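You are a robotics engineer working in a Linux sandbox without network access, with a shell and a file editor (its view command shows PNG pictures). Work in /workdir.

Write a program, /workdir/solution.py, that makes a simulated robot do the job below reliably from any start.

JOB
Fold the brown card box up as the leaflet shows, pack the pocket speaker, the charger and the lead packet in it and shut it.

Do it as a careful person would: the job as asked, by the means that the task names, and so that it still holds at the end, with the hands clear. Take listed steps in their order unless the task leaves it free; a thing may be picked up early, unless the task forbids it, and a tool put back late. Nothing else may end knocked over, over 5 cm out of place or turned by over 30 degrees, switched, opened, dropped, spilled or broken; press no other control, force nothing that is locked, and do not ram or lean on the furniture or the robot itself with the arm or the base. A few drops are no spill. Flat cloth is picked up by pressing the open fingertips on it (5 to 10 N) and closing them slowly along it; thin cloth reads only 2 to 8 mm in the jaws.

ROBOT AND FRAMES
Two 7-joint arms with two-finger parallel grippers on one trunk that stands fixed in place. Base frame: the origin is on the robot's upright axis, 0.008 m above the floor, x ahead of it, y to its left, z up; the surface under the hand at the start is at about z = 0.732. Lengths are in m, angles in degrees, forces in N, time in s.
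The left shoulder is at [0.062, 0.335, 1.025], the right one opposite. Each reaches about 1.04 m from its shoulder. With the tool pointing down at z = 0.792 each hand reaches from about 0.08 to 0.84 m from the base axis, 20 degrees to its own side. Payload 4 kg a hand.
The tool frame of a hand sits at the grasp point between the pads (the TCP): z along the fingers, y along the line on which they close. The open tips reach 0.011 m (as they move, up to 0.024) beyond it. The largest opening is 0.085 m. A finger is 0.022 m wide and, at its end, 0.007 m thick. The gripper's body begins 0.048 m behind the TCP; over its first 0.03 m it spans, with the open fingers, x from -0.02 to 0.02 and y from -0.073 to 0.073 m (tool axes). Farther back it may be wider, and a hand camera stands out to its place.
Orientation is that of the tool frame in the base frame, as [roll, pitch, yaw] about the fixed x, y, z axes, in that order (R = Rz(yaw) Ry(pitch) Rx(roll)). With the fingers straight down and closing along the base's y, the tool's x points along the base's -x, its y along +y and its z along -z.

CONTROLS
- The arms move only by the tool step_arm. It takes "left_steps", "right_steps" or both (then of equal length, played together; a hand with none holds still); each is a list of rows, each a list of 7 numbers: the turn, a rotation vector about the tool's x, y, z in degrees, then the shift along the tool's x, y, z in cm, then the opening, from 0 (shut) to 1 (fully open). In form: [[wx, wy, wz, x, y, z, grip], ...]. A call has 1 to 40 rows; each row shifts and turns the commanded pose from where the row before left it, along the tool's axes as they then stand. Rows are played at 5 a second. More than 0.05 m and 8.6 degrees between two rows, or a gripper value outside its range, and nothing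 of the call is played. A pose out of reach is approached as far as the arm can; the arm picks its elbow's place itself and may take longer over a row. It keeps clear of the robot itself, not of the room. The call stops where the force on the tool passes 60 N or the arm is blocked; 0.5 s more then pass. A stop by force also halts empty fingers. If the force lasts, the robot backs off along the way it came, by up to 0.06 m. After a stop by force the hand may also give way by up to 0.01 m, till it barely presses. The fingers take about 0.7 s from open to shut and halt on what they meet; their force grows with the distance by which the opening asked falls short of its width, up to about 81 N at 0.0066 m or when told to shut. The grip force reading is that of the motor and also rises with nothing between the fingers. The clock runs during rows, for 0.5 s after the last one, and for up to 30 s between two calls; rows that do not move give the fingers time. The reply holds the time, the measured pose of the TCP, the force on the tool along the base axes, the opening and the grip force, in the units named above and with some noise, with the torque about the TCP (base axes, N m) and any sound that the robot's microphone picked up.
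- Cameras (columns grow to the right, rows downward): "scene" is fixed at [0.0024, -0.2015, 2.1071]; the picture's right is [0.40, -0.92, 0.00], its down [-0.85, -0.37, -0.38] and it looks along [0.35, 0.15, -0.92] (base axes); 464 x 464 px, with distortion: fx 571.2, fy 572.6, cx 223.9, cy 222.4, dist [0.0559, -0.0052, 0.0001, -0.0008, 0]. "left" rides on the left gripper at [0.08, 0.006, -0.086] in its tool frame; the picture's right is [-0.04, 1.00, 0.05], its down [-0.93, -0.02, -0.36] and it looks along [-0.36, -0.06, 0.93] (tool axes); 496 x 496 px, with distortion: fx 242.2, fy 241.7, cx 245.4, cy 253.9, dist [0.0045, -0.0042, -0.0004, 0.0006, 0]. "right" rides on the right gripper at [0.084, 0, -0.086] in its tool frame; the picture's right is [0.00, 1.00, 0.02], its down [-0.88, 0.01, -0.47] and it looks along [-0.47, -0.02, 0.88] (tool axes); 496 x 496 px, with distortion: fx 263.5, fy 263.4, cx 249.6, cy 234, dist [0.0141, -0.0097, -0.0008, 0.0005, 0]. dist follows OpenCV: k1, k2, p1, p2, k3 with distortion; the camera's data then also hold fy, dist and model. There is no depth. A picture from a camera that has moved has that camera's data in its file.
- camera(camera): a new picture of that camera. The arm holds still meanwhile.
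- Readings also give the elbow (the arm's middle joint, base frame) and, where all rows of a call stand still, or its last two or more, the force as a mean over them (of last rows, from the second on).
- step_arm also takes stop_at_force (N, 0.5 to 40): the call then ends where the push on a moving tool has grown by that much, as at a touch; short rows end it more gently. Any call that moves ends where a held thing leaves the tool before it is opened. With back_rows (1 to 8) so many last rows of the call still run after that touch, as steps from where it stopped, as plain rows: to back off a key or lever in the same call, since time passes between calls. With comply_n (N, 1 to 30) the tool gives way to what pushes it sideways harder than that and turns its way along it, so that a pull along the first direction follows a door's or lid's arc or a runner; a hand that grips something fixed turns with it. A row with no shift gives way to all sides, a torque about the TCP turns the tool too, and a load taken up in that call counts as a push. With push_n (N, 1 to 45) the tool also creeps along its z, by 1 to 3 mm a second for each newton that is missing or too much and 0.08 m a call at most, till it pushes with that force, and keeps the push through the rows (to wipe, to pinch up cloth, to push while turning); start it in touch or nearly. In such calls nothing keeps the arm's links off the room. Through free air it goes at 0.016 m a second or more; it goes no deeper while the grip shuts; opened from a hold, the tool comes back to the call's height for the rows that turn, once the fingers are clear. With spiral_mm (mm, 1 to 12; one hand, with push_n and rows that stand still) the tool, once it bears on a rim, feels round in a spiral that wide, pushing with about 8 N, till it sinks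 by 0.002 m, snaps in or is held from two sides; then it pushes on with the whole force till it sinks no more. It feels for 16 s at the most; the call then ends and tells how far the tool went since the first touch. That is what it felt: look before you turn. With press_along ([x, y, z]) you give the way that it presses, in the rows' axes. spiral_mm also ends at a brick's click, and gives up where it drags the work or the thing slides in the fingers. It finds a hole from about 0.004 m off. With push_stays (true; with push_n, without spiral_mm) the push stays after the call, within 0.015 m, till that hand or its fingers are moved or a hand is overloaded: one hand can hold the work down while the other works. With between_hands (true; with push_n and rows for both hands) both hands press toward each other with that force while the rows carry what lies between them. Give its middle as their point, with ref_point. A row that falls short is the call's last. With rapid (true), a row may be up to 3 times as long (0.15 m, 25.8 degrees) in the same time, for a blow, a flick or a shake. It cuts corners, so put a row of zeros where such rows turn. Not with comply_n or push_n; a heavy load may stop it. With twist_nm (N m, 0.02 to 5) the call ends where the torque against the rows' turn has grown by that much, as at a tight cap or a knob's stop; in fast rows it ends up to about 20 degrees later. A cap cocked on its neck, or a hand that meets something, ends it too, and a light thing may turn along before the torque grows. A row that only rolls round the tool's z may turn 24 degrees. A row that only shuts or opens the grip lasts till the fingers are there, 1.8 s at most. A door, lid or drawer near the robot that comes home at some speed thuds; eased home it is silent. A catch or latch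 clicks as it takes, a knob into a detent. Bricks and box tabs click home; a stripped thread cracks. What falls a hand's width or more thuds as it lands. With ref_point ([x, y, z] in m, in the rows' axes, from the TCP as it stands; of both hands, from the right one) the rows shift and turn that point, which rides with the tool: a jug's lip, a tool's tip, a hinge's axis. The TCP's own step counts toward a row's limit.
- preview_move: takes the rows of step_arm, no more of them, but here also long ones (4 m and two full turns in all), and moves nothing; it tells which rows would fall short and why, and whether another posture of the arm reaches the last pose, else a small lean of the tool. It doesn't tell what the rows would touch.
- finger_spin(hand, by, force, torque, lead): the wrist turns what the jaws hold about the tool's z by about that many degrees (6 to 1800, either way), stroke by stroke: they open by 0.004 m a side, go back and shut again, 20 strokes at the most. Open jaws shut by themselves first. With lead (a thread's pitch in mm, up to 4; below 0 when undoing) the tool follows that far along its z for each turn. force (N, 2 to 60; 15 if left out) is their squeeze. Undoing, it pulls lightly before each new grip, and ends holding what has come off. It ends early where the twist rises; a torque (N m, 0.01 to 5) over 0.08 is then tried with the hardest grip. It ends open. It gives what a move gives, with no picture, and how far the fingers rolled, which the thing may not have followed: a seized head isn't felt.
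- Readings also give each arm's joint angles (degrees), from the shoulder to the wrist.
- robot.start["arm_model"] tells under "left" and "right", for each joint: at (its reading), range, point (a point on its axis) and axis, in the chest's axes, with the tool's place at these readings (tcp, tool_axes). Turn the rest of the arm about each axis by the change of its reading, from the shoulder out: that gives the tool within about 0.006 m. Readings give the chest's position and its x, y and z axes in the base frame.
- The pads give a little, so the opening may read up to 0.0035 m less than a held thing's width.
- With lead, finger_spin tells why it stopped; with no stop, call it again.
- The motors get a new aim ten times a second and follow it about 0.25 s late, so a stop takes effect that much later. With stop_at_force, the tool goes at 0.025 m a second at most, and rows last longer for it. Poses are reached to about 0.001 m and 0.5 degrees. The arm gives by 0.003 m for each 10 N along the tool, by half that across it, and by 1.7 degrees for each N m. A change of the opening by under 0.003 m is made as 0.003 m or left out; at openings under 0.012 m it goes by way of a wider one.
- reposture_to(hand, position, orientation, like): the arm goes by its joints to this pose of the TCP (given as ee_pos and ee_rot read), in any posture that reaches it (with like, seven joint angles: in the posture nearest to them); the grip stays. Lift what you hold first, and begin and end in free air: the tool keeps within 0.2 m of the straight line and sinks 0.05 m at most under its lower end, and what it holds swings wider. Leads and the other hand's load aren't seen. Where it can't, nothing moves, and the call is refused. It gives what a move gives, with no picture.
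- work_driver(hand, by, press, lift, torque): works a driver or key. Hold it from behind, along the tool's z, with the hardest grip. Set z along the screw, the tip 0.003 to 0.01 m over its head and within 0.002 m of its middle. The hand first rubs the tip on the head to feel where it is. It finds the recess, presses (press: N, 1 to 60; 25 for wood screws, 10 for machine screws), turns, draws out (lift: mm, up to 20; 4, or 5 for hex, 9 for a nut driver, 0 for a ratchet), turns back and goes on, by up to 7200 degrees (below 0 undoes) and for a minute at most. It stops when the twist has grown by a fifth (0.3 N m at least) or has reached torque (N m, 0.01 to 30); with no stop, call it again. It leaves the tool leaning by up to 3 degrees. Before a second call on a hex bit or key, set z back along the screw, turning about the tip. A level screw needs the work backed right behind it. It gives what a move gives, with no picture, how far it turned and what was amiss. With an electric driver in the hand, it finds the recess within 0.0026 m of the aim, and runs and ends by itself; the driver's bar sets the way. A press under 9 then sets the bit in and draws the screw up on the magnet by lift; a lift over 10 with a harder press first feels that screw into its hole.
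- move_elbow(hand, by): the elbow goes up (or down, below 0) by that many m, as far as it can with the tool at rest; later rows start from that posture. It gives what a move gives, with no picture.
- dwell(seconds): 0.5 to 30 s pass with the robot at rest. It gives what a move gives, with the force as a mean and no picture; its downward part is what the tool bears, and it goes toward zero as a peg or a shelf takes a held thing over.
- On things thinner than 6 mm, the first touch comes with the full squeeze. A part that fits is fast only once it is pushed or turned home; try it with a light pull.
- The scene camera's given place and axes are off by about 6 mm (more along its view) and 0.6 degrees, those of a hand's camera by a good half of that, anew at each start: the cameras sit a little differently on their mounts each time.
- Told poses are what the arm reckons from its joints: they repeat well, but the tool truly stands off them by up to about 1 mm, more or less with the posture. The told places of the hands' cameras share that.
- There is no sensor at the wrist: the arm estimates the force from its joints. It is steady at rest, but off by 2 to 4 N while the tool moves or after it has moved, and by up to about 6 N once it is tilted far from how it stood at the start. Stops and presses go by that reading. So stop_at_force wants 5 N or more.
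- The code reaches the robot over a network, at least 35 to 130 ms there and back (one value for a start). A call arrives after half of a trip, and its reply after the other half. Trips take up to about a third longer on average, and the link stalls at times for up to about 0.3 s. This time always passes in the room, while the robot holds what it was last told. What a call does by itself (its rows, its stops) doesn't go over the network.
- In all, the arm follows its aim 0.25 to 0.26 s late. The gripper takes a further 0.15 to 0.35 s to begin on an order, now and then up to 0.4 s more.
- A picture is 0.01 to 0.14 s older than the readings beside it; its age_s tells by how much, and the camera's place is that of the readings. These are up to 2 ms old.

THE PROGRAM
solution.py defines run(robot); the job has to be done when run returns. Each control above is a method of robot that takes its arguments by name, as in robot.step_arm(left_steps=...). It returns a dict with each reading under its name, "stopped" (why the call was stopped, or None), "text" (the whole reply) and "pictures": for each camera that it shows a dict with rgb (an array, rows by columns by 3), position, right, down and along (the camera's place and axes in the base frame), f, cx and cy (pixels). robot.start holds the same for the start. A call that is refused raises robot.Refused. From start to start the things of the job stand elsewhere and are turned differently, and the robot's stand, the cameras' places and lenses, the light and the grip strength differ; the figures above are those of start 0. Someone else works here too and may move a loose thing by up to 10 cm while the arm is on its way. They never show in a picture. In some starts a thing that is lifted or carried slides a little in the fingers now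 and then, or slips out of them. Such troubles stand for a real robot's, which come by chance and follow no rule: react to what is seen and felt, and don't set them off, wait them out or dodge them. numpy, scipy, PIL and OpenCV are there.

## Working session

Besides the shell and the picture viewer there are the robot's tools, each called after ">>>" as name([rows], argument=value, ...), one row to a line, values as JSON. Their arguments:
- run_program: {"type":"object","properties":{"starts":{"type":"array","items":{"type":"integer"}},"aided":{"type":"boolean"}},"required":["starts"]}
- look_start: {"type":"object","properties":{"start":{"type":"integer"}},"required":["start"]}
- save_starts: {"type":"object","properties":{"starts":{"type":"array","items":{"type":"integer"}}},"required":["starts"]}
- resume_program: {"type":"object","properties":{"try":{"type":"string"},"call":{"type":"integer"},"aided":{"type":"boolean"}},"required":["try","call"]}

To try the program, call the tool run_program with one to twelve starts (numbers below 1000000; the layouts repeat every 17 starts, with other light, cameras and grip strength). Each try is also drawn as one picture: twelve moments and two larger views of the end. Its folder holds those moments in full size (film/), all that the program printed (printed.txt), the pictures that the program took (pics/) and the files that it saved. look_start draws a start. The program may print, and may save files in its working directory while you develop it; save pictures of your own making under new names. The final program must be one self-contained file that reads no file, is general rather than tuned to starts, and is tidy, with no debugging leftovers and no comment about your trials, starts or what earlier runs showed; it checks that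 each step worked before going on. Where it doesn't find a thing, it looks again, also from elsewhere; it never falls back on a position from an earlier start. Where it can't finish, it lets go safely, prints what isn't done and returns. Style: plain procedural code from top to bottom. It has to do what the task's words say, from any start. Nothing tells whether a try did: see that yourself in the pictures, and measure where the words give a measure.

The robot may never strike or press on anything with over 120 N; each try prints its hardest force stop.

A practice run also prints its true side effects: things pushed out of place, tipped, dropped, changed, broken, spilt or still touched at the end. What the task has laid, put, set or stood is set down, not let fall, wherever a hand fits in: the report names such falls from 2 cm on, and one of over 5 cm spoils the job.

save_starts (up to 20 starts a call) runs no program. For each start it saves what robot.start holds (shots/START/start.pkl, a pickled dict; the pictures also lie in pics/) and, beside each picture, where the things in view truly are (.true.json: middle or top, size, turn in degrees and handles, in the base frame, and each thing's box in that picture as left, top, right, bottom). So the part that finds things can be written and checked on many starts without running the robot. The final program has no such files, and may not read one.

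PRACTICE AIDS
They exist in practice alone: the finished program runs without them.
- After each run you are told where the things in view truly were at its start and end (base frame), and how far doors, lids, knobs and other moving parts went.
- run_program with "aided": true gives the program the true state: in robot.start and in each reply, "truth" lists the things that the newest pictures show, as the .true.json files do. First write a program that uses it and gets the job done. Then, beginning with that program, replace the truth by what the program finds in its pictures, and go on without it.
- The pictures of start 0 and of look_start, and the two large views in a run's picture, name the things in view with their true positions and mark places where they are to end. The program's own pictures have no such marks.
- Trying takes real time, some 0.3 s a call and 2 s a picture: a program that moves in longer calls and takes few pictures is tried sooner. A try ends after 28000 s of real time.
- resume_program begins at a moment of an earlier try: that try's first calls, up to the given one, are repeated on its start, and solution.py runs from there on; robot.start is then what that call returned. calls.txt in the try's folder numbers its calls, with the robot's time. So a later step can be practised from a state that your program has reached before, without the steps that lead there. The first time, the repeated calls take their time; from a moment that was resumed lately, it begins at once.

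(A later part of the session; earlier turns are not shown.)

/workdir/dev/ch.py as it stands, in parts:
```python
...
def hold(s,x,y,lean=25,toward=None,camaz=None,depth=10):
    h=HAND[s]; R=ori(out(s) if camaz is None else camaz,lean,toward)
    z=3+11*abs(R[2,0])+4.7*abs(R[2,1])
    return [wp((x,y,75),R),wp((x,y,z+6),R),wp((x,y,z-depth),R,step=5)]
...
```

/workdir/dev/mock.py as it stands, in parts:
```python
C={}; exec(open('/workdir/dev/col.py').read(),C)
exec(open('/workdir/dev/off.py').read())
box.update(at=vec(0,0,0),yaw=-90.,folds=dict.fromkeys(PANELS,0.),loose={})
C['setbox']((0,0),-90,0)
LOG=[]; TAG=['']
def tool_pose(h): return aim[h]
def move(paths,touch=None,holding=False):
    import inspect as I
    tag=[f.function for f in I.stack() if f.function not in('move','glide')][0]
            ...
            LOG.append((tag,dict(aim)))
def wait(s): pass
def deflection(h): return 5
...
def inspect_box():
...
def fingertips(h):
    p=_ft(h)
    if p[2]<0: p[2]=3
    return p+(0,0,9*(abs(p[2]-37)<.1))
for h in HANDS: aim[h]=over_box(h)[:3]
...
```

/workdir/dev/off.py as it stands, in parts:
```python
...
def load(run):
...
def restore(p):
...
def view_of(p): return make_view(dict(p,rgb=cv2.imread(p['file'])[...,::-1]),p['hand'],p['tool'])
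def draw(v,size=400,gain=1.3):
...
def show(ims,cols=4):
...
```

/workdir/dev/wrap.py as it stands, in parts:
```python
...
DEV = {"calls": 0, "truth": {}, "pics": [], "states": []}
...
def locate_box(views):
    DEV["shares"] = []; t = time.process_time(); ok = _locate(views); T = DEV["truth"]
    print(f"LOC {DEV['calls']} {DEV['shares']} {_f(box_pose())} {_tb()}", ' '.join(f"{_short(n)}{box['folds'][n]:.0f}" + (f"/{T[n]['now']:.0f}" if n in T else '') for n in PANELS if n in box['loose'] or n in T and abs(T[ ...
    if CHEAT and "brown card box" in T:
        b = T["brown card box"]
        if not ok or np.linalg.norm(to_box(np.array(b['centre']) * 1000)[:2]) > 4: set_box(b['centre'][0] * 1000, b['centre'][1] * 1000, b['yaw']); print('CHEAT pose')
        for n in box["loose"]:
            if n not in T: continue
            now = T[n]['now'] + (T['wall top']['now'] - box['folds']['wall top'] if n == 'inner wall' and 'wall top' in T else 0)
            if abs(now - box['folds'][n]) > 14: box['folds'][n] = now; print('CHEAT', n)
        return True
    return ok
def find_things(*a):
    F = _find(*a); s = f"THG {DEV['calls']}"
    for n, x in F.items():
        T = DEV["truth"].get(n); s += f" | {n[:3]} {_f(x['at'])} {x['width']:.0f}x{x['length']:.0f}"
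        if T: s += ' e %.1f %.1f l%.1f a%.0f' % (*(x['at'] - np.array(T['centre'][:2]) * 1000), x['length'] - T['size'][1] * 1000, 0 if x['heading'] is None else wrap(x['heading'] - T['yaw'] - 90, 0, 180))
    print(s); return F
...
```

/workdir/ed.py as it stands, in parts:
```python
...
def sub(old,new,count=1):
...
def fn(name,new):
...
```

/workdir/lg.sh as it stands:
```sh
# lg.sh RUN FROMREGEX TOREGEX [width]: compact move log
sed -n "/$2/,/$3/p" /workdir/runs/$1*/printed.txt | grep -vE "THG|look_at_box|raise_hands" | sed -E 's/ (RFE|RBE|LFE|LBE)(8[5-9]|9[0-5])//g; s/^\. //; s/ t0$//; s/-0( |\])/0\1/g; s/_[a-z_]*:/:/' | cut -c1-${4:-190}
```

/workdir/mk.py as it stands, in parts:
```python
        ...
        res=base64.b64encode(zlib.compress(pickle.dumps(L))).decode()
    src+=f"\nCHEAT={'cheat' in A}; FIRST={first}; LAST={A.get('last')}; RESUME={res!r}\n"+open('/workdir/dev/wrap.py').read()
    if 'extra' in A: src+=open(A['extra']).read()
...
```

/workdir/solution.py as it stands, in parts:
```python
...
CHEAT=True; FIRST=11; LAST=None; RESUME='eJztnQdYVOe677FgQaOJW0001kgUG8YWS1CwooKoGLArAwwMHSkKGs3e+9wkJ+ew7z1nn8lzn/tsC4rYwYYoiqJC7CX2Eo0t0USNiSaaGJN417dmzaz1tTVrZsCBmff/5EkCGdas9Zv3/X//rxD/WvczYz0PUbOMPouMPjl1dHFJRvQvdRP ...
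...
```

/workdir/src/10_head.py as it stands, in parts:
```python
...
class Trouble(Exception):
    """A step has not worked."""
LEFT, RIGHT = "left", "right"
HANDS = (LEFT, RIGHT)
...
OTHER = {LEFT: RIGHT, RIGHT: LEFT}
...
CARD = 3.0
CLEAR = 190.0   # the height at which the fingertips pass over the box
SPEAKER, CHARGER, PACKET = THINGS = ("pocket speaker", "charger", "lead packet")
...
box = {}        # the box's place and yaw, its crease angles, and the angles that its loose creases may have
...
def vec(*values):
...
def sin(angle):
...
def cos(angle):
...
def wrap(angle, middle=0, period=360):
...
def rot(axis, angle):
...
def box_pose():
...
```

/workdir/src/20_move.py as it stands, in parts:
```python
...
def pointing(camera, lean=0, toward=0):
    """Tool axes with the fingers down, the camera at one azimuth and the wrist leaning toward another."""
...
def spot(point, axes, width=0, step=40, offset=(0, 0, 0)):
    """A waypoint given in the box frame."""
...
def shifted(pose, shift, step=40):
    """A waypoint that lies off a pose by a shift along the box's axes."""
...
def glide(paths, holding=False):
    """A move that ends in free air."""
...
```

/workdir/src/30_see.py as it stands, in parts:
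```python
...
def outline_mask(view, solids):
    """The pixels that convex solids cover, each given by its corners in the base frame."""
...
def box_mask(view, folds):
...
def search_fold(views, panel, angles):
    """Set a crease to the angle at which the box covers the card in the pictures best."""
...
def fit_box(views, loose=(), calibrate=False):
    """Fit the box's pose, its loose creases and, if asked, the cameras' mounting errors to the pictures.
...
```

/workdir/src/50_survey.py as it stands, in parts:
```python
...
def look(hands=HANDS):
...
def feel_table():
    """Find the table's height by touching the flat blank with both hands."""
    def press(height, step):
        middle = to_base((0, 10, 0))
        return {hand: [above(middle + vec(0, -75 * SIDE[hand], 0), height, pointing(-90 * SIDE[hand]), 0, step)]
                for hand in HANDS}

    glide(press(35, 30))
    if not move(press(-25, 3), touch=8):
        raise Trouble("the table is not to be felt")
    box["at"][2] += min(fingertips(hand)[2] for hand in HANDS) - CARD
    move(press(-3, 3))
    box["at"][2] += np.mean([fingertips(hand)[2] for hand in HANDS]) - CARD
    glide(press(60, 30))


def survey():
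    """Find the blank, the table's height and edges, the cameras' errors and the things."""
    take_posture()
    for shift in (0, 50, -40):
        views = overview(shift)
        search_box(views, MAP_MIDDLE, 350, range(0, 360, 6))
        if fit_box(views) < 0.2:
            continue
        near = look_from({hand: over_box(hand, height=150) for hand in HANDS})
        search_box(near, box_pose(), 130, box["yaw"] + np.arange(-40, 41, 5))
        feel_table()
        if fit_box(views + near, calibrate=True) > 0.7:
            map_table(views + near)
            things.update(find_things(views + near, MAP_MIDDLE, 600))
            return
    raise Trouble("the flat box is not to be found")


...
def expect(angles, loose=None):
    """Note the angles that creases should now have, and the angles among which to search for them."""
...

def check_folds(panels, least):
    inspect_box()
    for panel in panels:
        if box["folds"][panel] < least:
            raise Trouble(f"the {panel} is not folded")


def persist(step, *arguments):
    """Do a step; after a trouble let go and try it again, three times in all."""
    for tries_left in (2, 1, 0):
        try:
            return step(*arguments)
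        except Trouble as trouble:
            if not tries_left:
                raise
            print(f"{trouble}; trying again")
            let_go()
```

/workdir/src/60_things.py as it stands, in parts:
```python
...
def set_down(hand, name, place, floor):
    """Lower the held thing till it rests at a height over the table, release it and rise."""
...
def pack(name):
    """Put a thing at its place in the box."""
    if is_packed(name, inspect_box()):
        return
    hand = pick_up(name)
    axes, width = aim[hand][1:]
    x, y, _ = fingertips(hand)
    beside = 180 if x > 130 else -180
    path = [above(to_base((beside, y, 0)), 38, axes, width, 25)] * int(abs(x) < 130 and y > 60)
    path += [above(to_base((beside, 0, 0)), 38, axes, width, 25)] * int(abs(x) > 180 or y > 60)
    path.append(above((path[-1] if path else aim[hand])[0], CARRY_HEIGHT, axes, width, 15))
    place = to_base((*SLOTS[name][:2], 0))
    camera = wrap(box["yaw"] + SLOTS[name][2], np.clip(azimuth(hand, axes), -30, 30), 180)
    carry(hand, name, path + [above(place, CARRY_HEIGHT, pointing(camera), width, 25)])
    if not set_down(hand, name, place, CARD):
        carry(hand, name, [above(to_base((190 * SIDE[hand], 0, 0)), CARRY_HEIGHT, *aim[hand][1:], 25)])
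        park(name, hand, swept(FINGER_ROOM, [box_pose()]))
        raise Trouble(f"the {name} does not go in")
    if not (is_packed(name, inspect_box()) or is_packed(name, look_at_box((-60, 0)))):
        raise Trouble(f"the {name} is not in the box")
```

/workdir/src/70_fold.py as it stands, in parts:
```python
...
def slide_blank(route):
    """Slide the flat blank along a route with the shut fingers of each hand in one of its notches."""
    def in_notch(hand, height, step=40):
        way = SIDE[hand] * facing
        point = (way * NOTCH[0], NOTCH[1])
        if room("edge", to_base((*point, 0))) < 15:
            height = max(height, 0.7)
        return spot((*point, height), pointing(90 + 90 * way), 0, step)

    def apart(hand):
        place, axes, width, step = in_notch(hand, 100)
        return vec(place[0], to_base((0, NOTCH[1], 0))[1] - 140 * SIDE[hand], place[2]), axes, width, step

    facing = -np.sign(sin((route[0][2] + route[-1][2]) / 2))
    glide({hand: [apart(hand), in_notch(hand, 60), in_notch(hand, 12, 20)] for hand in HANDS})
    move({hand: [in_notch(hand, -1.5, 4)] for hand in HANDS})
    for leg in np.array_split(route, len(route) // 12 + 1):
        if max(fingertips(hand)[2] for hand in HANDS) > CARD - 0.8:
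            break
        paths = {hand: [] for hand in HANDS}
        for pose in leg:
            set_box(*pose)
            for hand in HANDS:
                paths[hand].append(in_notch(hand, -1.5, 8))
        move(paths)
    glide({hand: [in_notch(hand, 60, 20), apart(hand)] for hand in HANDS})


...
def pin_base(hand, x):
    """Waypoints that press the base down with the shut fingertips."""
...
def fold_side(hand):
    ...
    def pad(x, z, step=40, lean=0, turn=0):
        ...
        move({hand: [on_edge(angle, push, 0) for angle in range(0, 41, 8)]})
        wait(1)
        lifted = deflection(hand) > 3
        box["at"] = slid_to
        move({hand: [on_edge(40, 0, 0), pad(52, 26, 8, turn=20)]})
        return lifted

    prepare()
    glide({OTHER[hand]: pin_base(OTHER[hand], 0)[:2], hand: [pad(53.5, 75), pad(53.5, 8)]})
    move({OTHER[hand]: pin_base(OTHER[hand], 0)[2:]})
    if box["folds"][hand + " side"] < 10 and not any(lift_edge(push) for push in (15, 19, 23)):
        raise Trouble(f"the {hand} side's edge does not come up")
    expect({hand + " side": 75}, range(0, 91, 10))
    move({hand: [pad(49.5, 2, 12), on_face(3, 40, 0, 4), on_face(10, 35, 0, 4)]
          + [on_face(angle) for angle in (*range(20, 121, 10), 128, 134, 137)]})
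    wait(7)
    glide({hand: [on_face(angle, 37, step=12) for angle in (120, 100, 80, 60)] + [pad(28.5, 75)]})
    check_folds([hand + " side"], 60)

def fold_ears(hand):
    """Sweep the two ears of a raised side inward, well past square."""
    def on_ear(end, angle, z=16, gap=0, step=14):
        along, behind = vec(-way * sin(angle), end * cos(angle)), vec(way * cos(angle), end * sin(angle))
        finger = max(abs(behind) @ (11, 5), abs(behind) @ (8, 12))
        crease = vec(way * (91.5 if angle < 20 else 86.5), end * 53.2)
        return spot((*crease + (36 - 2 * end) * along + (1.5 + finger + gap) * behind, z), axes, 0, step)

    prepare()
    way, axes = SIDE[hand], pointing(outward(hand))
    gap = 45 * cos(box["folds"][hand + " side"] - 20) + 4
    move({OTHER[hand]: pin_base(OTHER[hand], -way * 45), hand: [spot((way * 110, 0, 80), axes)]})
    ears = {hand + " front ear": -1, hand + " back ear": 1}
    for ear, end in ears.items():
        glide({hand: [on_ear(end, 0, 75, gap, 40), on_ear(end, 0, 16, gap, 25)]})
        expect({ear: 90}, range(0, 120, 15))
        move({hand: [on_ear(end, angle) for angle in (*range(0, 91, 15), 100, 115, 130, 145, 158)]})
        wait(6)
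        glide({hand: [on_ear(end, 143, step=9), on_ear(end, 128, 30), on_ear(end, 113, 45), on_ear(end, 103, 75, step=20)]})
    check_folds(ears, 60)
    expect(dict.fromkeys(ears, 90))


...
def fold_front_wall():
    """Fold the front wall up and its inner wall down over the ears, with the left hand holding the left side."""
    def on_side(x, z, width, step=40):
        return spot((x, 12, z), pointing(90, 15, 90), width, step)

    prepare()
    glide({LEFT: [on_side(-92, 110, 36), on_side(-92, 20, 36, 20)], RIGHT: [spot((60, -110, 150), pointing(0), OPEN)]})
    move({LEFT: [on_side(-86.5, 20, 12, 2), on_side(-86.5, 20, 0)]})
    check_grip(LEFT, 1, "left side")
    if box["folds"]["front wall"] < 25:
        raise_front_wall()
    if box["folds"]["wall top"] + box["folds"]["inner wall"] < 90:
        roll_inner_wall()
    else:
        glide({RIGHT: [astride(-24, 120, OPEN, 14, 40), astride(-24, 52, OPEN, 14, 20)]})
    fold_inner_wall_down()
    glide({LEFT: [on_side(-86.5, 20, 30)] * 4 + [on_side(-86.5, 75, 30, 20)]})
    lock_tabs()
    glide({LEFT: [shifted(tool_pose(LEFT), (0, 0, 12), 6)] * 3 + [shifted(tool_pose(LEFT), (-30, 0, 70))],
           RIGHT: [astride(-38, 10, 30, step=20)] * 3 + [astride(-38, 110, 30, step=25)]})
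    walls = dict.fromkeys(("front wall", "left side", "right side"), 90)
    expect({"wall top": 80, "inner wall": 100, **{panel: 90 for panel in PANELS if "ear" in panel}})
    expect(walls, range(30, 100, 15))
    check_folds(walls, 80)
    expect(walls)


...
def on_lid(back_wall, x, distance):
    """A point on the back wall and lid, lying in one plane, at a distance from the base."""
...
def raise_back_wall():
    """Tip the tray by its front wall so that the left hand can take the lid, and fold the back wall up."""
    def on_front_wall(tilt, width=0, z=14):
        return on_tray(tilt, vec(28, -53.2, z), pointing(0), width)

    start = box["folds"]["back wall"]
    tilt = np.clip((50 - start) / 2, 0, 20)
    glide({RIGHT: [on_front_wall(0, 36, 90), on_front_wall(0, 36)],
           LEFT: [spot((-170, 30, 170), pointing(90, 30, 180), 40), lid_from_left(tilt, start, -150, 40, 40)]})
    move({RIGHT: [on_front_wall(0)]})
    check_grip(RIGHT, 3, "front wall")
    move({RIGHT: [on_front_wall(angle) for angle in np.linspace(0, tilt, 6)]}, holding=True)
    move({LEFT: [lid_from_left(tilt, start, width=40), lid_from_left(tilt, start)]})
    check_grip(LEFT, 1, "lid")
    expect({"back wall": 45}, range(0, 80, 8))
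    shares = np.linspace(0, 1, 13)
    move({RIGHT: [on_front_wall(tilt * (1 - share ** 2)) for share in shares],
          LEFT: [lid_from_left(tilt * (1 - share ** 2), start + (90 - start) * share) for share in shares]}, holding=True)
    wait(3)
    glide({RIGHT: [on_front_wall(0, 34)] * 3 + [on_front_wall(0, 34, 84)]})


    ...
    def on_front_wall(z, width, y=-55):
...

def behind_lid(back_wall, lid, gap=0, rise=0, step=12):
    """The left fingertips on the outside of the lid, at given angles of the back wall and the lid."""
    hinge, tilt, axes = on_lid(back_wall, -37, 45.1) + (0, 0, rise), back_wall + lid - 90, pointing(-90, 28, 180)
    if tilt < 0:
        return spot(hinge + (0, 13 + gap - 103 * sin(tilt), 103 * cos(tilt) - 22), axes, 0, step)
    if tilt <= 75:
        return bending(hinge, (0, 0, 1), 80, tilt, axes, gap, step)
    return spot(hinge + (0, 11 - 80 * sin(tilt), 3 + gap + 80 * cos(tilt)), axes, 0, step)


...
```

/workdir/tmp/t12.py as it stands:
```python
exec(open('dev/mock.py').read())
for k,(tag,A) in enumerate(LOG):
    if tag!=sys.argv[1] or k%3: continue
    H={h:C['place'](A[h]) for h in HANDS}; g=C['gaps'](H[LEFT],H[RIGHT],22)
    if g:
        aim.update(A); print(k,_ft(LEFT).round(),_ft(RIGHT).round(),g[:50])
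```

```bash
cd /workdir && ./lg.sh 050 "step 11" "END" 220 | sed -E 's/ (FW|WT|IW|RS|LS|RW|LW)[0-9]+//g' | head -60
```

```text
== step 11 shut_box () call 336 t=697
LOC 339 [0.92] 575 59 277 err[0.7 -0.4 0.1 -0.4] t0 BW28 FLA71/68/93/91 0.3s
341 708 swing:1344 R[87 -47 58] e[1 0 0] F[0 -3 -1] w0.0/38 L[-36 218 53] e[-1 0 0] F[-1 2 3] w0.0/38 | BW28 FLA68 err[0.7 -0.4 0.1 -0.4]
342 710 swing:1347 R[88 -46 46] e[0 -1 -9] F[3 -6 17] w0.0/37 | BW28 FLA68 err[0.7 -0.4 0.1 -0.4]
343 717 swing:1351 L[-33 -5 84] e[1 1 0] F[-1 4 2] w0.0/38 | BW90 LID9 FLA67 err[-13.5 -71.2 0.1 40.6]
345 723 swing:1354 R[115 -50 125] e[0 0 0] F[0 -2 -2] w38.1/0 | BW77 LID6 FLA67 err[-4.5 -95.6 1.1 29.6] t2
346 725 tuck:1367 R[35 -41 89] e[-1 0 0] F[1 -2 1] w38.1/0 | BW71 LID11 FLA68 err[22.8 -95.1 0.1 51.6]
347 726 tuck:1368 R[35 -37 78] e[0 0 0] F[1 -2 1] w38.1/0 | BW72 LID10 FLA68 err[24.0 -93.2 0.1 52.6]
348 728 tuck:1369 L[35 86 29] e[0 0 1] F[-3 4 4] w0.0/38 | BW40 LID2 FLA73 err[28.8 -102.9 0.1 49.6]
349 730 tuck:1370 L[34 66 30] e[1 1 0] F[-1 2 2] w0.0/38 | BW40 LID2 FLA75 err[33.8 -118.7 0.1 52.6]
350 732 tuck:1371 R[34 -20 69] e[1 0 1] F[-1 -2 0] w38.1/0 | BW40 LID2 FLA75 err[33.8 -118.7 0.1 52.6]
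351 733 tuck:1372 R[34 -23 62] e[1 -1 0] F[-1 0 1] w38.1/0 | BW40 LID2 FLA75 err[33.8 -118.7 0.1 52.6]
352 734 tuck:1373 R[34 -30 60] e[1 0 0] F[2 0 -1] w38.1/0 | BW40 LID2 FLA75 err[33.8 -118.7 0.1 52.6]
353 738 tuck:1374 L[-37 -12 67] e[0 2 1] F[-3 2 6] w0.0/38 | BW41 LID1 FLA62 err[51.0 -125.9 -0.9 70.6] t18
>> 354 ['heard: thud, thud, thud']
354 740 tuck:1376 R[150 -50 131] e[0 0 0] F[1 -2 -1] w38.1/0 | BW41 LID1 FLA62 err[-273.7 -165.6 -678.9 -115.4] t161
355 742 shut:1387 L[-37 -14 48] e[0 2 1] F[-1 1 4] w0.0/38 | BW41 LID1 FLA62 err[-283.3 -161.3 -678.9 -116.4] t161
357 752 shut:1389 L[-38 -13 69] e[1 1 1] F[-2 2 3] w0.0/38 | BW41 LID1 FLA62 err[-283.3 -161.3 -678.9 -116.4] t161
LOC 362 [0.0, 0.0, 0.0] 575 59 277 err[-283.3 -161.3 -678.9 -116.4] t161 BW88/41 LID92/1 FLA85/62 0.7s
CHEAT pose
CHEAT back wall
CHEAT lid
the back wall is not folded; trying again
363 768 let:334 L[-260 65 248] e[-1 0 0] F[0 -3 3] w84.9/0 R[-334 272 250] e[1 0 0] F[1 0 0] w84.9/0 | BW41 LID1 FLA62 err[0.0 0.0 -678.9 0.0] t161
LOC 366 [0.0, 0.0, 0.0] 379 319 161 err[0.0 0.0 -678.9 0.0] t161 BW41/41 LID1/1 FLA85/62 0.7s
CHEAT pose
>> 367 ['right hand out of reach, approached as far as the arm can: row 11 (row 11: the arm would meet the other arm; short by 0.006 m and 7.0 degrees)']
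367 777 swing:1344 R[6 83 167] e[0 0 0] F[1 1 -1] w56.7/0 L[-18 -24 188] e[-27 222 -56] F[-1 1 0] w56.7/0 | BW41 LID1 FLA62 err[0.0 0.0 -678.9 0.0] t161
a pose is out of reach; trying again
369 790 let:334 L[78 -231 302] e[-111 205 -48] F[-1 -2 0] w76.9/0 R[-2 79 232] e[0 0 1] F[0 1 0] w77.2/0 | BW41 LID1 FLA62 err[0.0 0.0 -678.9 0.0] t161
LOC 372 [0.0, 0.0, 0.0] 379 319 161 err[0.0 0.0 -678.9 0.0] t161 BW41/41 LID1/1 FLA85/62 0.7s
CHEAT pose
>> 373 ['right hand out of reach, approached as far as the arm can: row 14 (row 14: joint 4 at its end (1 is at the shoulder); short by 0.004 m and 5.0 degrees)']
373 798 swing:1344 R[18 69 160] e[0 0 0] F[1 1 -3] w49.3/0 L[33 -185 229] e[-82 383 -99] F[-1 -1 2] w49.6/0 | BW41 LID1 FLA62 err[0.0 0.0 -678.9 0.0] t161
Stopped, as a pose is out of reach. Not done: shutting the box
376 818 let:334 L[312 -488 322] e[-282 301 -25] F[1 -2 1] w69.1/0 R[13 57 224] e[0 2 0] F[2 1 -1] w69.8/0 | BW41 LID1 FLA62 err[0.0 0.0 -678.9 0.0] t161
END 376 t=818 BW41 LID1 FLA62 err[0.0 0.0 -678.9 0.0] t161
```

```bash
cd /workdir && cat > tmp/e1.py <<'E'
from ed import *
s=open('src/70_fold.py').read()
s=s[:s.index('def behind_lid(')]+'''def over_lid(back_wall, lid, radius=85, gap=0, rise=0, step=12):
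    """The open right hand over the lid's end, with its rear finger on the outside of the lid."""
    hinge, tilt = on_lid(back_wall, -25, 45.1) + (0, gap, rise), back_wall + lid - 90
    along = rot("x", tilt) @ vec(0, 2, radius) if tilt > 0 else rot("x", tilt) @ vec(0, 0, 103) + (0, 2, -16)
    return spot(hinge + along, pointing(0, np.clip(0.3 * tilt, 0, 18), -90), 70, step, (0, -35, 0))


def over_crease(lid, flap, radius, step=4):
    """The right fingers astride the flap's crease, one tip on the lid and the other on the flap at a radius."""
    crease = vec(-25, 57.5 - 103.1 * sin(lid), 46.6 + 103.1 * cos(lid))
    lean = np.degrees(np.arcsin((1.5 + radius * sin(flap) - 1.5 * cos(flap)) / 38)) + lid - 90
    return spot(crease + rot("x", lid + flap) @ vec(0, 1.5, radius), pointing(0, lean, -90), 38, step, (0, 19, 0))


def behind_box(y, z, step=30):
    return spot((-25, y + 11, z), pointing(90, 40, 180), 0, step)


def swing_lid():
    """Draw the lid up and most of the way over, with the left hand pressing on a front corner."""
    def on_corner(z, step=40):
        return spot((-87, -47, z), pointing(180, 25, 180), 0, step)

    start, lid = box["folds"]["back wall"], box["folds"]["lid"]
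    glide({LEFT: [on_corner(130), on_corner(58)],
           RIGHT: [spot((80, 80, 210), pointing(0), 70), over_lid(start, lid, 85, 20, 70, 40),
                   over_lid(start, lid, 85, 20, 3, 20)]})
    move({LEFT: [on_corner(35, 4)]})
    if fingertips(LEFT)[2] < 43:
        raise Trouble("the left hand has missed the corner")
    expect({"back wall": 45, "lid": 40}, range(0, 91, 10))
    move({RIGHT: [over_lid(angle, lid, gap=-5 * (angle + lid < 55)) for angle in np.linspace(start, 90, 9)]
          + [over_lid(90, angle) for angle in np.linspace(lid, 65, 8)[1:]]})
    move({RIGHT: [over_crease(65, 70, 26, 2)] * 2})


def tuck_flap():
    """Bend the flap in behind the front wall, with the left hand as a stop behind the box."""
    glide({LEFT: [shifted(tool_pose(LEFT), (-12, -5, 18), 8), spot((-150, 0, 80), pointing(135, 35, 180)),
                  shifted(behind_box(85, 40), (-90, 0, 0)), behind_box(72, 32)]})
    look([RIGHT])
    move({LEFT: [behind_box(56, 32, 4)]})
    move({RIGHT: [over_crease(65, 90, 26), over_crease(65, 114, 26), over_crease(65, 114, 26)]})
    move({RIGHT: [over_crease(69, 114, 24), over_crease(73, 110, 20), over_crease(75, 95, 15)]})
    move({RIGHT: [spot((-25, -15, 67), pointing(0, 6, -90), 70, 2, (0, -35, 0))]})


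def shut_box():
    """Swing the lid over, tuck its flap in and press it down."""
    inspect_box()
    if box["folds"]["back wall"] + box["folds"]["lid"] < 160:
        swing_lid()
        tuck_flap()
    else:
        glide({LEFT: [behind_box(75, 130), behind_box(75, 32)], RIGHT: [over_lid(90, 70, rise=20, step=30)]})
    move({RIGHT: [over_lid(90, angle, 76, step=3) for angle in (80, 85, 90, 93)]})
    wait(8)
    glide({RIGHT: [over_lid(90, 90, 76, rise=20, step=3)], LEFT: [behind_box(75, 36, 4)]})
    expect({"flap": 85, "left wing": 90, "right wing": 90})
    expect({"back wall": 88, "lid": 92}, range(0, 91, 10))
    wait(3)
    check_folds(["back wall", "lid"], 80)


'''
open('src/70_fold.py','w').write(s)
E
PYTHONPATH=. python3 tmp/e1.py; sed -i 's/9\*(abs(p\[2\]-37)<.1)/11*(abs(p[2]-35)<.1)/; s/^def wait(s): pass/def wait(s): pass\ndef look(*a): return []/' dev/mock.py; for t in swing_lid tuck_flap shut_box; do python3 tmp/t12.py $t; done; python3 - <<'E'
s=open('/workdir/dev/wrap.py').read()
s=s.replace('''    if CHEAT and "brown card box" in T:
''','''    if "brown card box" in T and T["brown card box"]['centre'][2] < 0.5: raise RuntimeError('box on floor')
    if CHEAT and "brown card box" in T:
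''')
open('/workdir/dev/wrap.py','w').write(s)
E
python3 mk.py cheat from=049_start8,045_start11:11
```

```text
930 [-87. -47.  35.] [-25. -38.  98.] block/block:21
933 [-87. -47.  35.] [-25. -50.  80.] block/block:15
936 [-87. -47.  35.] [-25. -50.  74.] block/block:13
939 [-87. -47.  35.] [-25. -45.  75.] block/block:14
942 [-87. -47.  35.] [-25. -40.  77.] block/block:15
945 [-87. -47.  35.] [-25. -37.  78.] block/block:16
948 [-99. -52.  53.] [-25. -37.  78.] block/block:19
049_start8 resume at call 336
045_start11 resume at call 349
```

>>> resume_program(try="049_start8", call=336, aided=true)

```text
start 8: the program ran to its end; ended at 749 s after 21 calls; force stops 0; side effects: none; picture: runs/051_start8/film.png
truly, at the start (base frame, m): brown card box middle [0.632, 0.033, 0.747], turned -98.0 degrees; pocket speaker middle [0.669, -0.266, 0.757], turned 41.0 degrees; brown card box inside top [0.634, 0.032, 0.749], turned -98.0 degrees; charger middle [0.6, 0.292, 0.755], turned -102.0 degrees; lead packet middle [0.738, 0.21, 0.754], turned -112.0 degrees; brown card box left front ear middle [0.565, 0.151, 0.747], turned to -0.0 degrees (shut 90.0, open 0.0); brown card box right front ear middle [0.537, -0.065, 0.747], turned to -0.0 degrees (shut 90.0, open 0.0); brown card box left side middle [0.646, 0.141, 0.747], turned to 0.0 degrees (shut 90.0, open 0.0); brown card box right side middle [0.618, -0.076, 0.747], turned to 0.0 degrees (shut 90.0, open 0.0); brown card box inner wall middle [0.503, 0.05, 0.747], turned to 0.0 degrees (shut 90.0, open 0.0); brown card box wall top middle [0.528, 0.046, 0.747], turned to -0.0 degrees (shut 90.0, open 0.0); brown card box front wall middle [0.553, 0.043, 0.747], turned to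 -0.0 degrees (shut 90.0, open 0.0); brown card box right back ear middle [0.696, -0.086, 0.747], turned to 0.0 degrees (shut 90.0, open 0.0); brown card box left back ear middle [0.724, 0.13, 0.747], turned to 0.0 degrees (shut 90.0, open 0.0)
truly, at the end (base frame, m): brown card box middle [0.568, 0.056, 0.747], turned -82.0 degrees; brown card box right lid wing middle [0.584, -0.024, 0.774], turned to 92.0 degrees (shut 90.0, open 0.0); brown card box right side middle [0.579, -0.03, 0.77], turned to 89.5 degrees (shut 90.0, open 0.0); brown card box left lid wing middle [0.562, 0.138, 0.774], turned to 90.9 degrees (shut 90.0, open 0.0); brown card box left back ear middle [0.612, 0.124, 0.77], turned to 89.4 degrees (shut 90.0, open 0.0); brown card box left side middle [0.556, 0.142, 0.77], turned to 89.5 degrees (shut 90.0, open 0.0); brown card box lid middle [0.575, 0.057, 0.791], turned to 94.5 degrees (shut 90.0, open 0.0); brown card box wall top middle [0.515, 0.049, 0.793], turned to 85.8 degrees (shut 90.0, open 0.0); brown card box back wall middle [0.625, 0.064, 0.77], turned to 87.3 degrees (shut 90.0, open 0.0); brown card box lid flap middle [0.523, 0.05, 0.771], turned to 85.1 degrees (shut 90.0, open 0.0); brown card box inner wall middle [0.518, 0.05, 0.771], turned to 93.3 degrees (shut 90.0, open 0.0); brown card box front wall middle [0.511, 0.049, 0.77], turned to 89.4 degrees (shut 90.0, open 0.0); leaflet middle [0.845, -0.399, 0.878], turned -94.0 degrees
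truly, parts that move: brown card box left front ear turns from 90 (shut) to 0 (open) degrees: -0 at the start, -0 to -0 on the way, -0 at the end; brown card box right front ear turns from 90 (shut) to 0 (open) degrees: -0 at the start, -0 to 89.6 on the way, 89.6 at the end; brown card box left side turns from 90 (shut) to 0 (open) degrees: 0 at the start, 0 to 89.5 on the way, 89.5 at the end; brown card box right side turns from 90 (shut) to 0 (open) degrees: 0 at the start, 0 to 89.5 on the way, 89.5 at the end; brown card box inner wall turns from 90 (shut) to 0 (open) degrees: 0 at the start, 0 to 93.3 on the way, 93.3 at the end; brown card box wall top turns from 90 (shut) to 0 (open) degrees: -0 at the start, -0 to 85.8 on the way, 85.8 at the end; brown card box front wall turns from 90 (shut) to 0 (open) degrees: -0 at the start, -0 to 89.4 on the way, 89.4 at the end; brown card box right back ear turns from 90 (shut) to 0 (open) degrees: 0 at the start, 0 to 90 on the way, 89.4 at the end
```

```bash
cd /workdir && ./lg.sh 051 "step 11" "END" 220 | sed -E 's/ (FW|WT|IW|RS|LS|RW|LW)[0-9]+//g' | head -22
```

```text
== step 11 shut_box () call 336 t=697
LOC 339 [0.91] 575 59 277 err[0.7 -0.5 0.1 -0.4] t0 BW28 FLA71/68/93/91 0.3s
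340 702 swing:1352 L[-87 -47 58] e[0 0 0] F[-1 0 3] w0.0/35 R[-25 174 58] e[0 0 0] F[0 0 1] w70.4/0 | BW26 FLA68 err[0.7 -0.5 0.1 -0.4]
341 703 swing:1355 L[-88 -46 46] e[1 -1 -11] F[-5 -2 24] w0.0/37 | BW26 FLA68 err[0.7 -0.5 0.1 -0.4]
342 710 swing:1359 R[-25 -54 74] e[0 1 0] F[1 2 1] w70.4/1 | BW90 LID63 FLA68 err[1.5 -1.6 0.1 -0.4]
343 714 swing:1361 R[-26 -38 79] e[1 0 -1] F[0 -1 1] w38.4/2 | BW90 LID64 FLA72 err[1.7 -0.6 0.1 -0.4]
344 719 tuck:1366 L[-26 83 30] e[1 0 2] F[-3 1 4] w0.0/35 | BW90 LID65 FLA73 err[1.7 -0.6 0.1 -0.4]
346 720 tuck:1369 L[-25 68 32] e[0 -1 0] F[-2 5 3] w0.0/35 | BW90 LID65 FLA73 err[1.5 -1.6 0.1 -0.4]
347 722 tuck:1370 R[-25 -22 71] e[0 2 0] F[-1 -5 1] w38.4/2 | BW90 LID65 FLA113 err[1.5 -1.6 0.1 -0.4]
348 724 tuck:1371 R[-26 -27 64] e[1 -1 -1] F[-1 -2 3] w38.7/3 | BW90 LID72 FLA105 err[1.4 -2.6 0.1 -0.4]
349 726 tuck:1372 R[-25 -50 64] e[0 0 -1] F[1 0 2] w70.4/0 | BW87 LID77 FLA94 err[1.8 -7.7 0.1 0.6]
350 730 shut:1383 R[-25 -52 35] e[0 -1 -1] F[1 -2 3] w70.4/1 | BW87 LID94 FLA85 err[1.8 -7.7 0.1 0.6]
352 740 shut:1385 R[-25 -53 58] e[0 0 0] F[0 -1 -1] w70.4/0 L[-26 86 36] e[1 0 0] F[-3 2 2] w0.0/35 | BW87 LID94 FLA85 err[1.8 -7.7 0.1 0.6]
LOC 357 [0.92] 568 57 278 err[1.1 -0.3 0.1 0.4] t0 BW87/87 LID102/94 0.2s
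The box is folded, packed and shut.
END 357 t=749 BW87 LID94 FLA85 err[1.1 -0.3 0.1 0.4]
```

```bash
cd /workdir && cat > tmp/t11.py <<'E'
exec(open('/workdir/dev/off.py').read())
ims=[]
for run in ('051_start8','045_start11','043_start10','042_start1'):
    D=load(run); P=D['pics'][-2:]
    restore(P[-1]); V=[view_of(p) for p in P]; expect({"back wall": 88, "lid": 92}); print(run,fit_box(V))
    print([(a,sum(int((lambda c:c.sum()-0.5*(c==0).sum())(v['card'][box_mask(v,{**box['folds'],'lid':a})&~v['fingers']])) for v in V)) for a in range(74,99,3)])
D=load('051_start8'); p=[p for p in D['pics'] if p['call']==345][0]; restore(p); v=view_of(p); expect({'back wall':90,'lid':65,'flap':72}); b=box_pose(); print(fit_box([v]),box_pose()-b)
ims+=[draw(v,400), cv2.resize(np.dstack([(v['card']+1)*120]*3).astype(np.uint8),(400,400))]
p=D['pics'][-1]; restore(p); ims.append(cv2.resize(view_of(p)['rgb'][130:400,130:400].astype(np.uint8),(400,400)))
show(ims,3)
E
python3 tmp/t11.py
```

```text
051_start8 0.8206349206349206
[(74, 26396), (77, 26771), (80, 27118), (83, 27453), (86, 27758), (89, 27988), (92, 28034), (95, 28034), (98, 28034)]
045_start11 0.8454301075268817
[(74, 27033), (77, 27408), (80, 27771), (83, 28108), (86, 28414), (89, 28648), (92, 28677), (95, 28677), (98, 28677)]
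043_start10 0.886435331230284
[(74, 26171), (77, 26528), (80, 26876), (83, 27198), (86, 27489), (89, 27726), (92, 27764), (95, 27764), (98, 27764)]
042_start1 0.9037433155080213
[(74, 32097), (77, 32547), (80, 33013), (83, 33443), (86, 33831), (89, 34154), (92, 34201), (95, 34201), (98, 34201)]
0.8559322033898306 [-2.38  0.59 -0.39]
```

View /workdir/tmp/b.png

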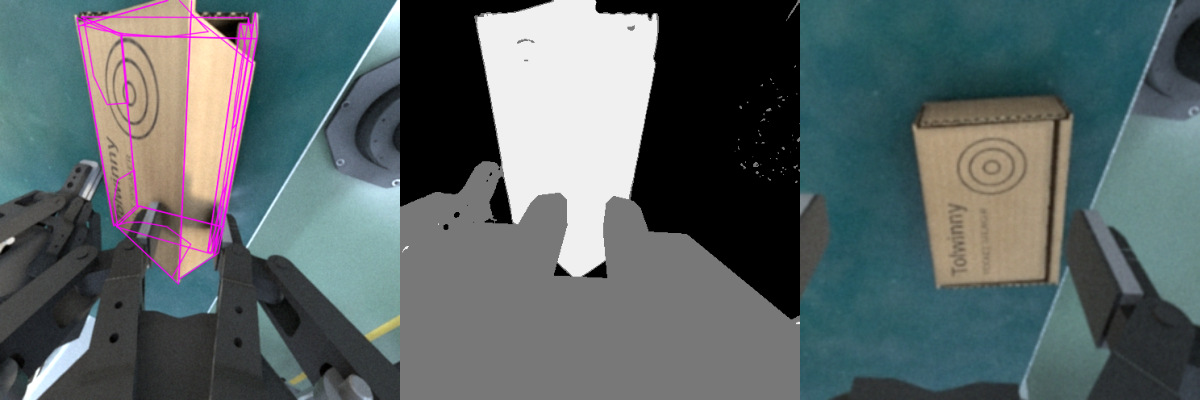

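```bash
cd /workdir && cat > tmp/e1.py <<'E'
from ed import *
fn('check_folds','''def check_folds(panels, least):
    views = inspect_box()
    for panel in panels:
        search_fold(views, panel, box["folds"][panel] + np.arange(-12, 13, 3))
        if box["folds"][panel] < least:
            raise Trouble(f"the {panel} is not folded")


def bare_share(hands):
    """How much of the box's place shows bare table in new pictures, leaving out what a hand may hold."""
    seen = []
    for view in look(hands):
        held = outline_mask(view, [view["tool"][0] + np.mgrid[-40:41:80, -40:41:80, -30:1:30].reshape(3, -1).T])
        seen.extend(view["card"][box_mask(view, box["folds"]) & ~view["fingers"] & ~held])
    return np.sum(np.array(seen) < 0) / max(len(seen), 5000)


def check_place():
    if bare_share(HANDS) > MOVED:
        raise Trouble("the box is not where it was")
''')
sub('''CLEAR = 190.0 ''','''MOVED = 0.12    # the share of bare table in the box's place that shows it to have been moved
CLEAR = 190.0 ''')
sub('''in_notch(hand, 12, 20)] for hand in HANDS})
''','''in_notch(hand, 12, 20)] for hand in HANDS})
    check_place()
''')
sub('''pad(53.5, 8)]})
''','''pad(53.5, 8)]})
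    check_place()
''')
sub('''    move({OTHER[hand]: pin_base(OTHER[hand], -way * 45), hand: [spot((way * 110, 0, 80), axes)]})
''','''    glide({OTHER[hand]: pin_base(OTHER[hand], -way * 45)[:2], hand: [spot((way * 110, 0, 80), axes)]})
    check_place()
    move({OTHER[hand]: pin_base(OTHER[hand], -way * 45)[2:]})
''')
sub('''    move({LEFT: [on_side(-86.5, 20, 12, 2)''','''    check_place()
    move({LEFT: [on_side(-86.5, 20, 12, 2)''')
sub('''    move({RIGHT: [on_front_wall(0)]})
''','''    check_place()
    move({RIGHT: [on_front_wall(0)]})
''')
sub('''    move({LEFT: [on_corner(35, 4)]})
''','''    check_place()
    move({LEFT: [on_corner(35, 4)]})
''')
sub('''    expect({"back wall": 45, "lid": 40}, range(0, 91, 10))
''','''    expect({"back wall": 90, "lid": 65}, range(0, 91, 10))
''')
sub('''    move({RIGHT: [over_crease(65, 70, 26, 2)] * 2})
''','''    move({RIGHT: [over_crease(65, 70, 26, 2)] * 2})
    check_place()
''')
sub('''    look([RIGHT])
    move({LEFT: [behind_box(56''','''    move({LEFT: [behind_box(56''')
sub("(80, 85, 90, 93)","(80, 85, 89, 92)")
sub("    if not set_down(hand, name, place, CARD):","    if bare_share([hand]) > MOVED or not set_down(hand, name, place, CARD):")
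sub('''        if fit_box(views + near, calibrate=True) > 0.7:
''','''        if fit_box(views + near, calibrate=True) > 0.7 and bare_share(HANDS) < MOVED:
''')
sub("    glide(press(60, 30))","    glide(press(110, 30))")
s=open('/workdir/dev/wrap.py').read()
s=s.replace('''def find_things(*a):''','''_bare = bare_share
def bare_share(h):
    r = _bare(h); print(f"BARE {DEV['step']} {r:.2f}"); return r
def find_things(*a):''')
open('/workdir/dev/wrap.py','w').write(s)
E
PYTHONPATH=. python3 tmp/e1.py; sed -i 's/^def look(\*a): return \[\]/def check_place(): pass/' dev/mock.py; python3 tmp/t7.py | tail -5; python3 mk.py; cat log.sh
```

```text
# log.sh RUNPREFIX [pattern] : compact log
for P in /workdir/runs/$1*; do echo "### $(basename $P)"; grep -E "${2:-^[^. ]}" $P/printed.txt | cut -c1-${3:-200}; done; dateTraceback (most recent call last):
  File "/workdir/tmp/t7.py", line 1, in <module>
    exec(open('dev/mock.py').read())
    ~~~~^^^^^^^^^^^^^^^^^^^^^^^^^^^^
  File "<string>", line 31, in <module>
  File "/workdir/src/70_fold.py", line 103, in fold_side
    check_folds([hand + " side"], 60)
    ~~~~~~~~~~~^^^^^^^^^^^^^^^^^^^^^^
  File "/workdir/src/50_survey.py", line 100, in check_folds
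    search_fold(views, panel, box["folds"][panel] + np.arange(-12, 13, 3))
    ~~~~~~~~~~~^^^^^^^^^^^^^^^^^^^^^^^^^^^^^^^^^^^^^^^^^^^^^^^^^^^^^^^^^^^
  File "/workdir/src/30_see.py", line 110, in search_fold
    box["folds"][panel] = float(max(angles, key=score))
                                ~~~^^^^^^^^^^^^^^^^^^^
  File "/workdir/src/30_see.py", line 107, in score
    covered = [view["card"][box_mask(view, folds) & ~view["fingers"]] for view in views]
                                                                                  ^^^^^
TypeError: 'NoneType' object is not iterable
```

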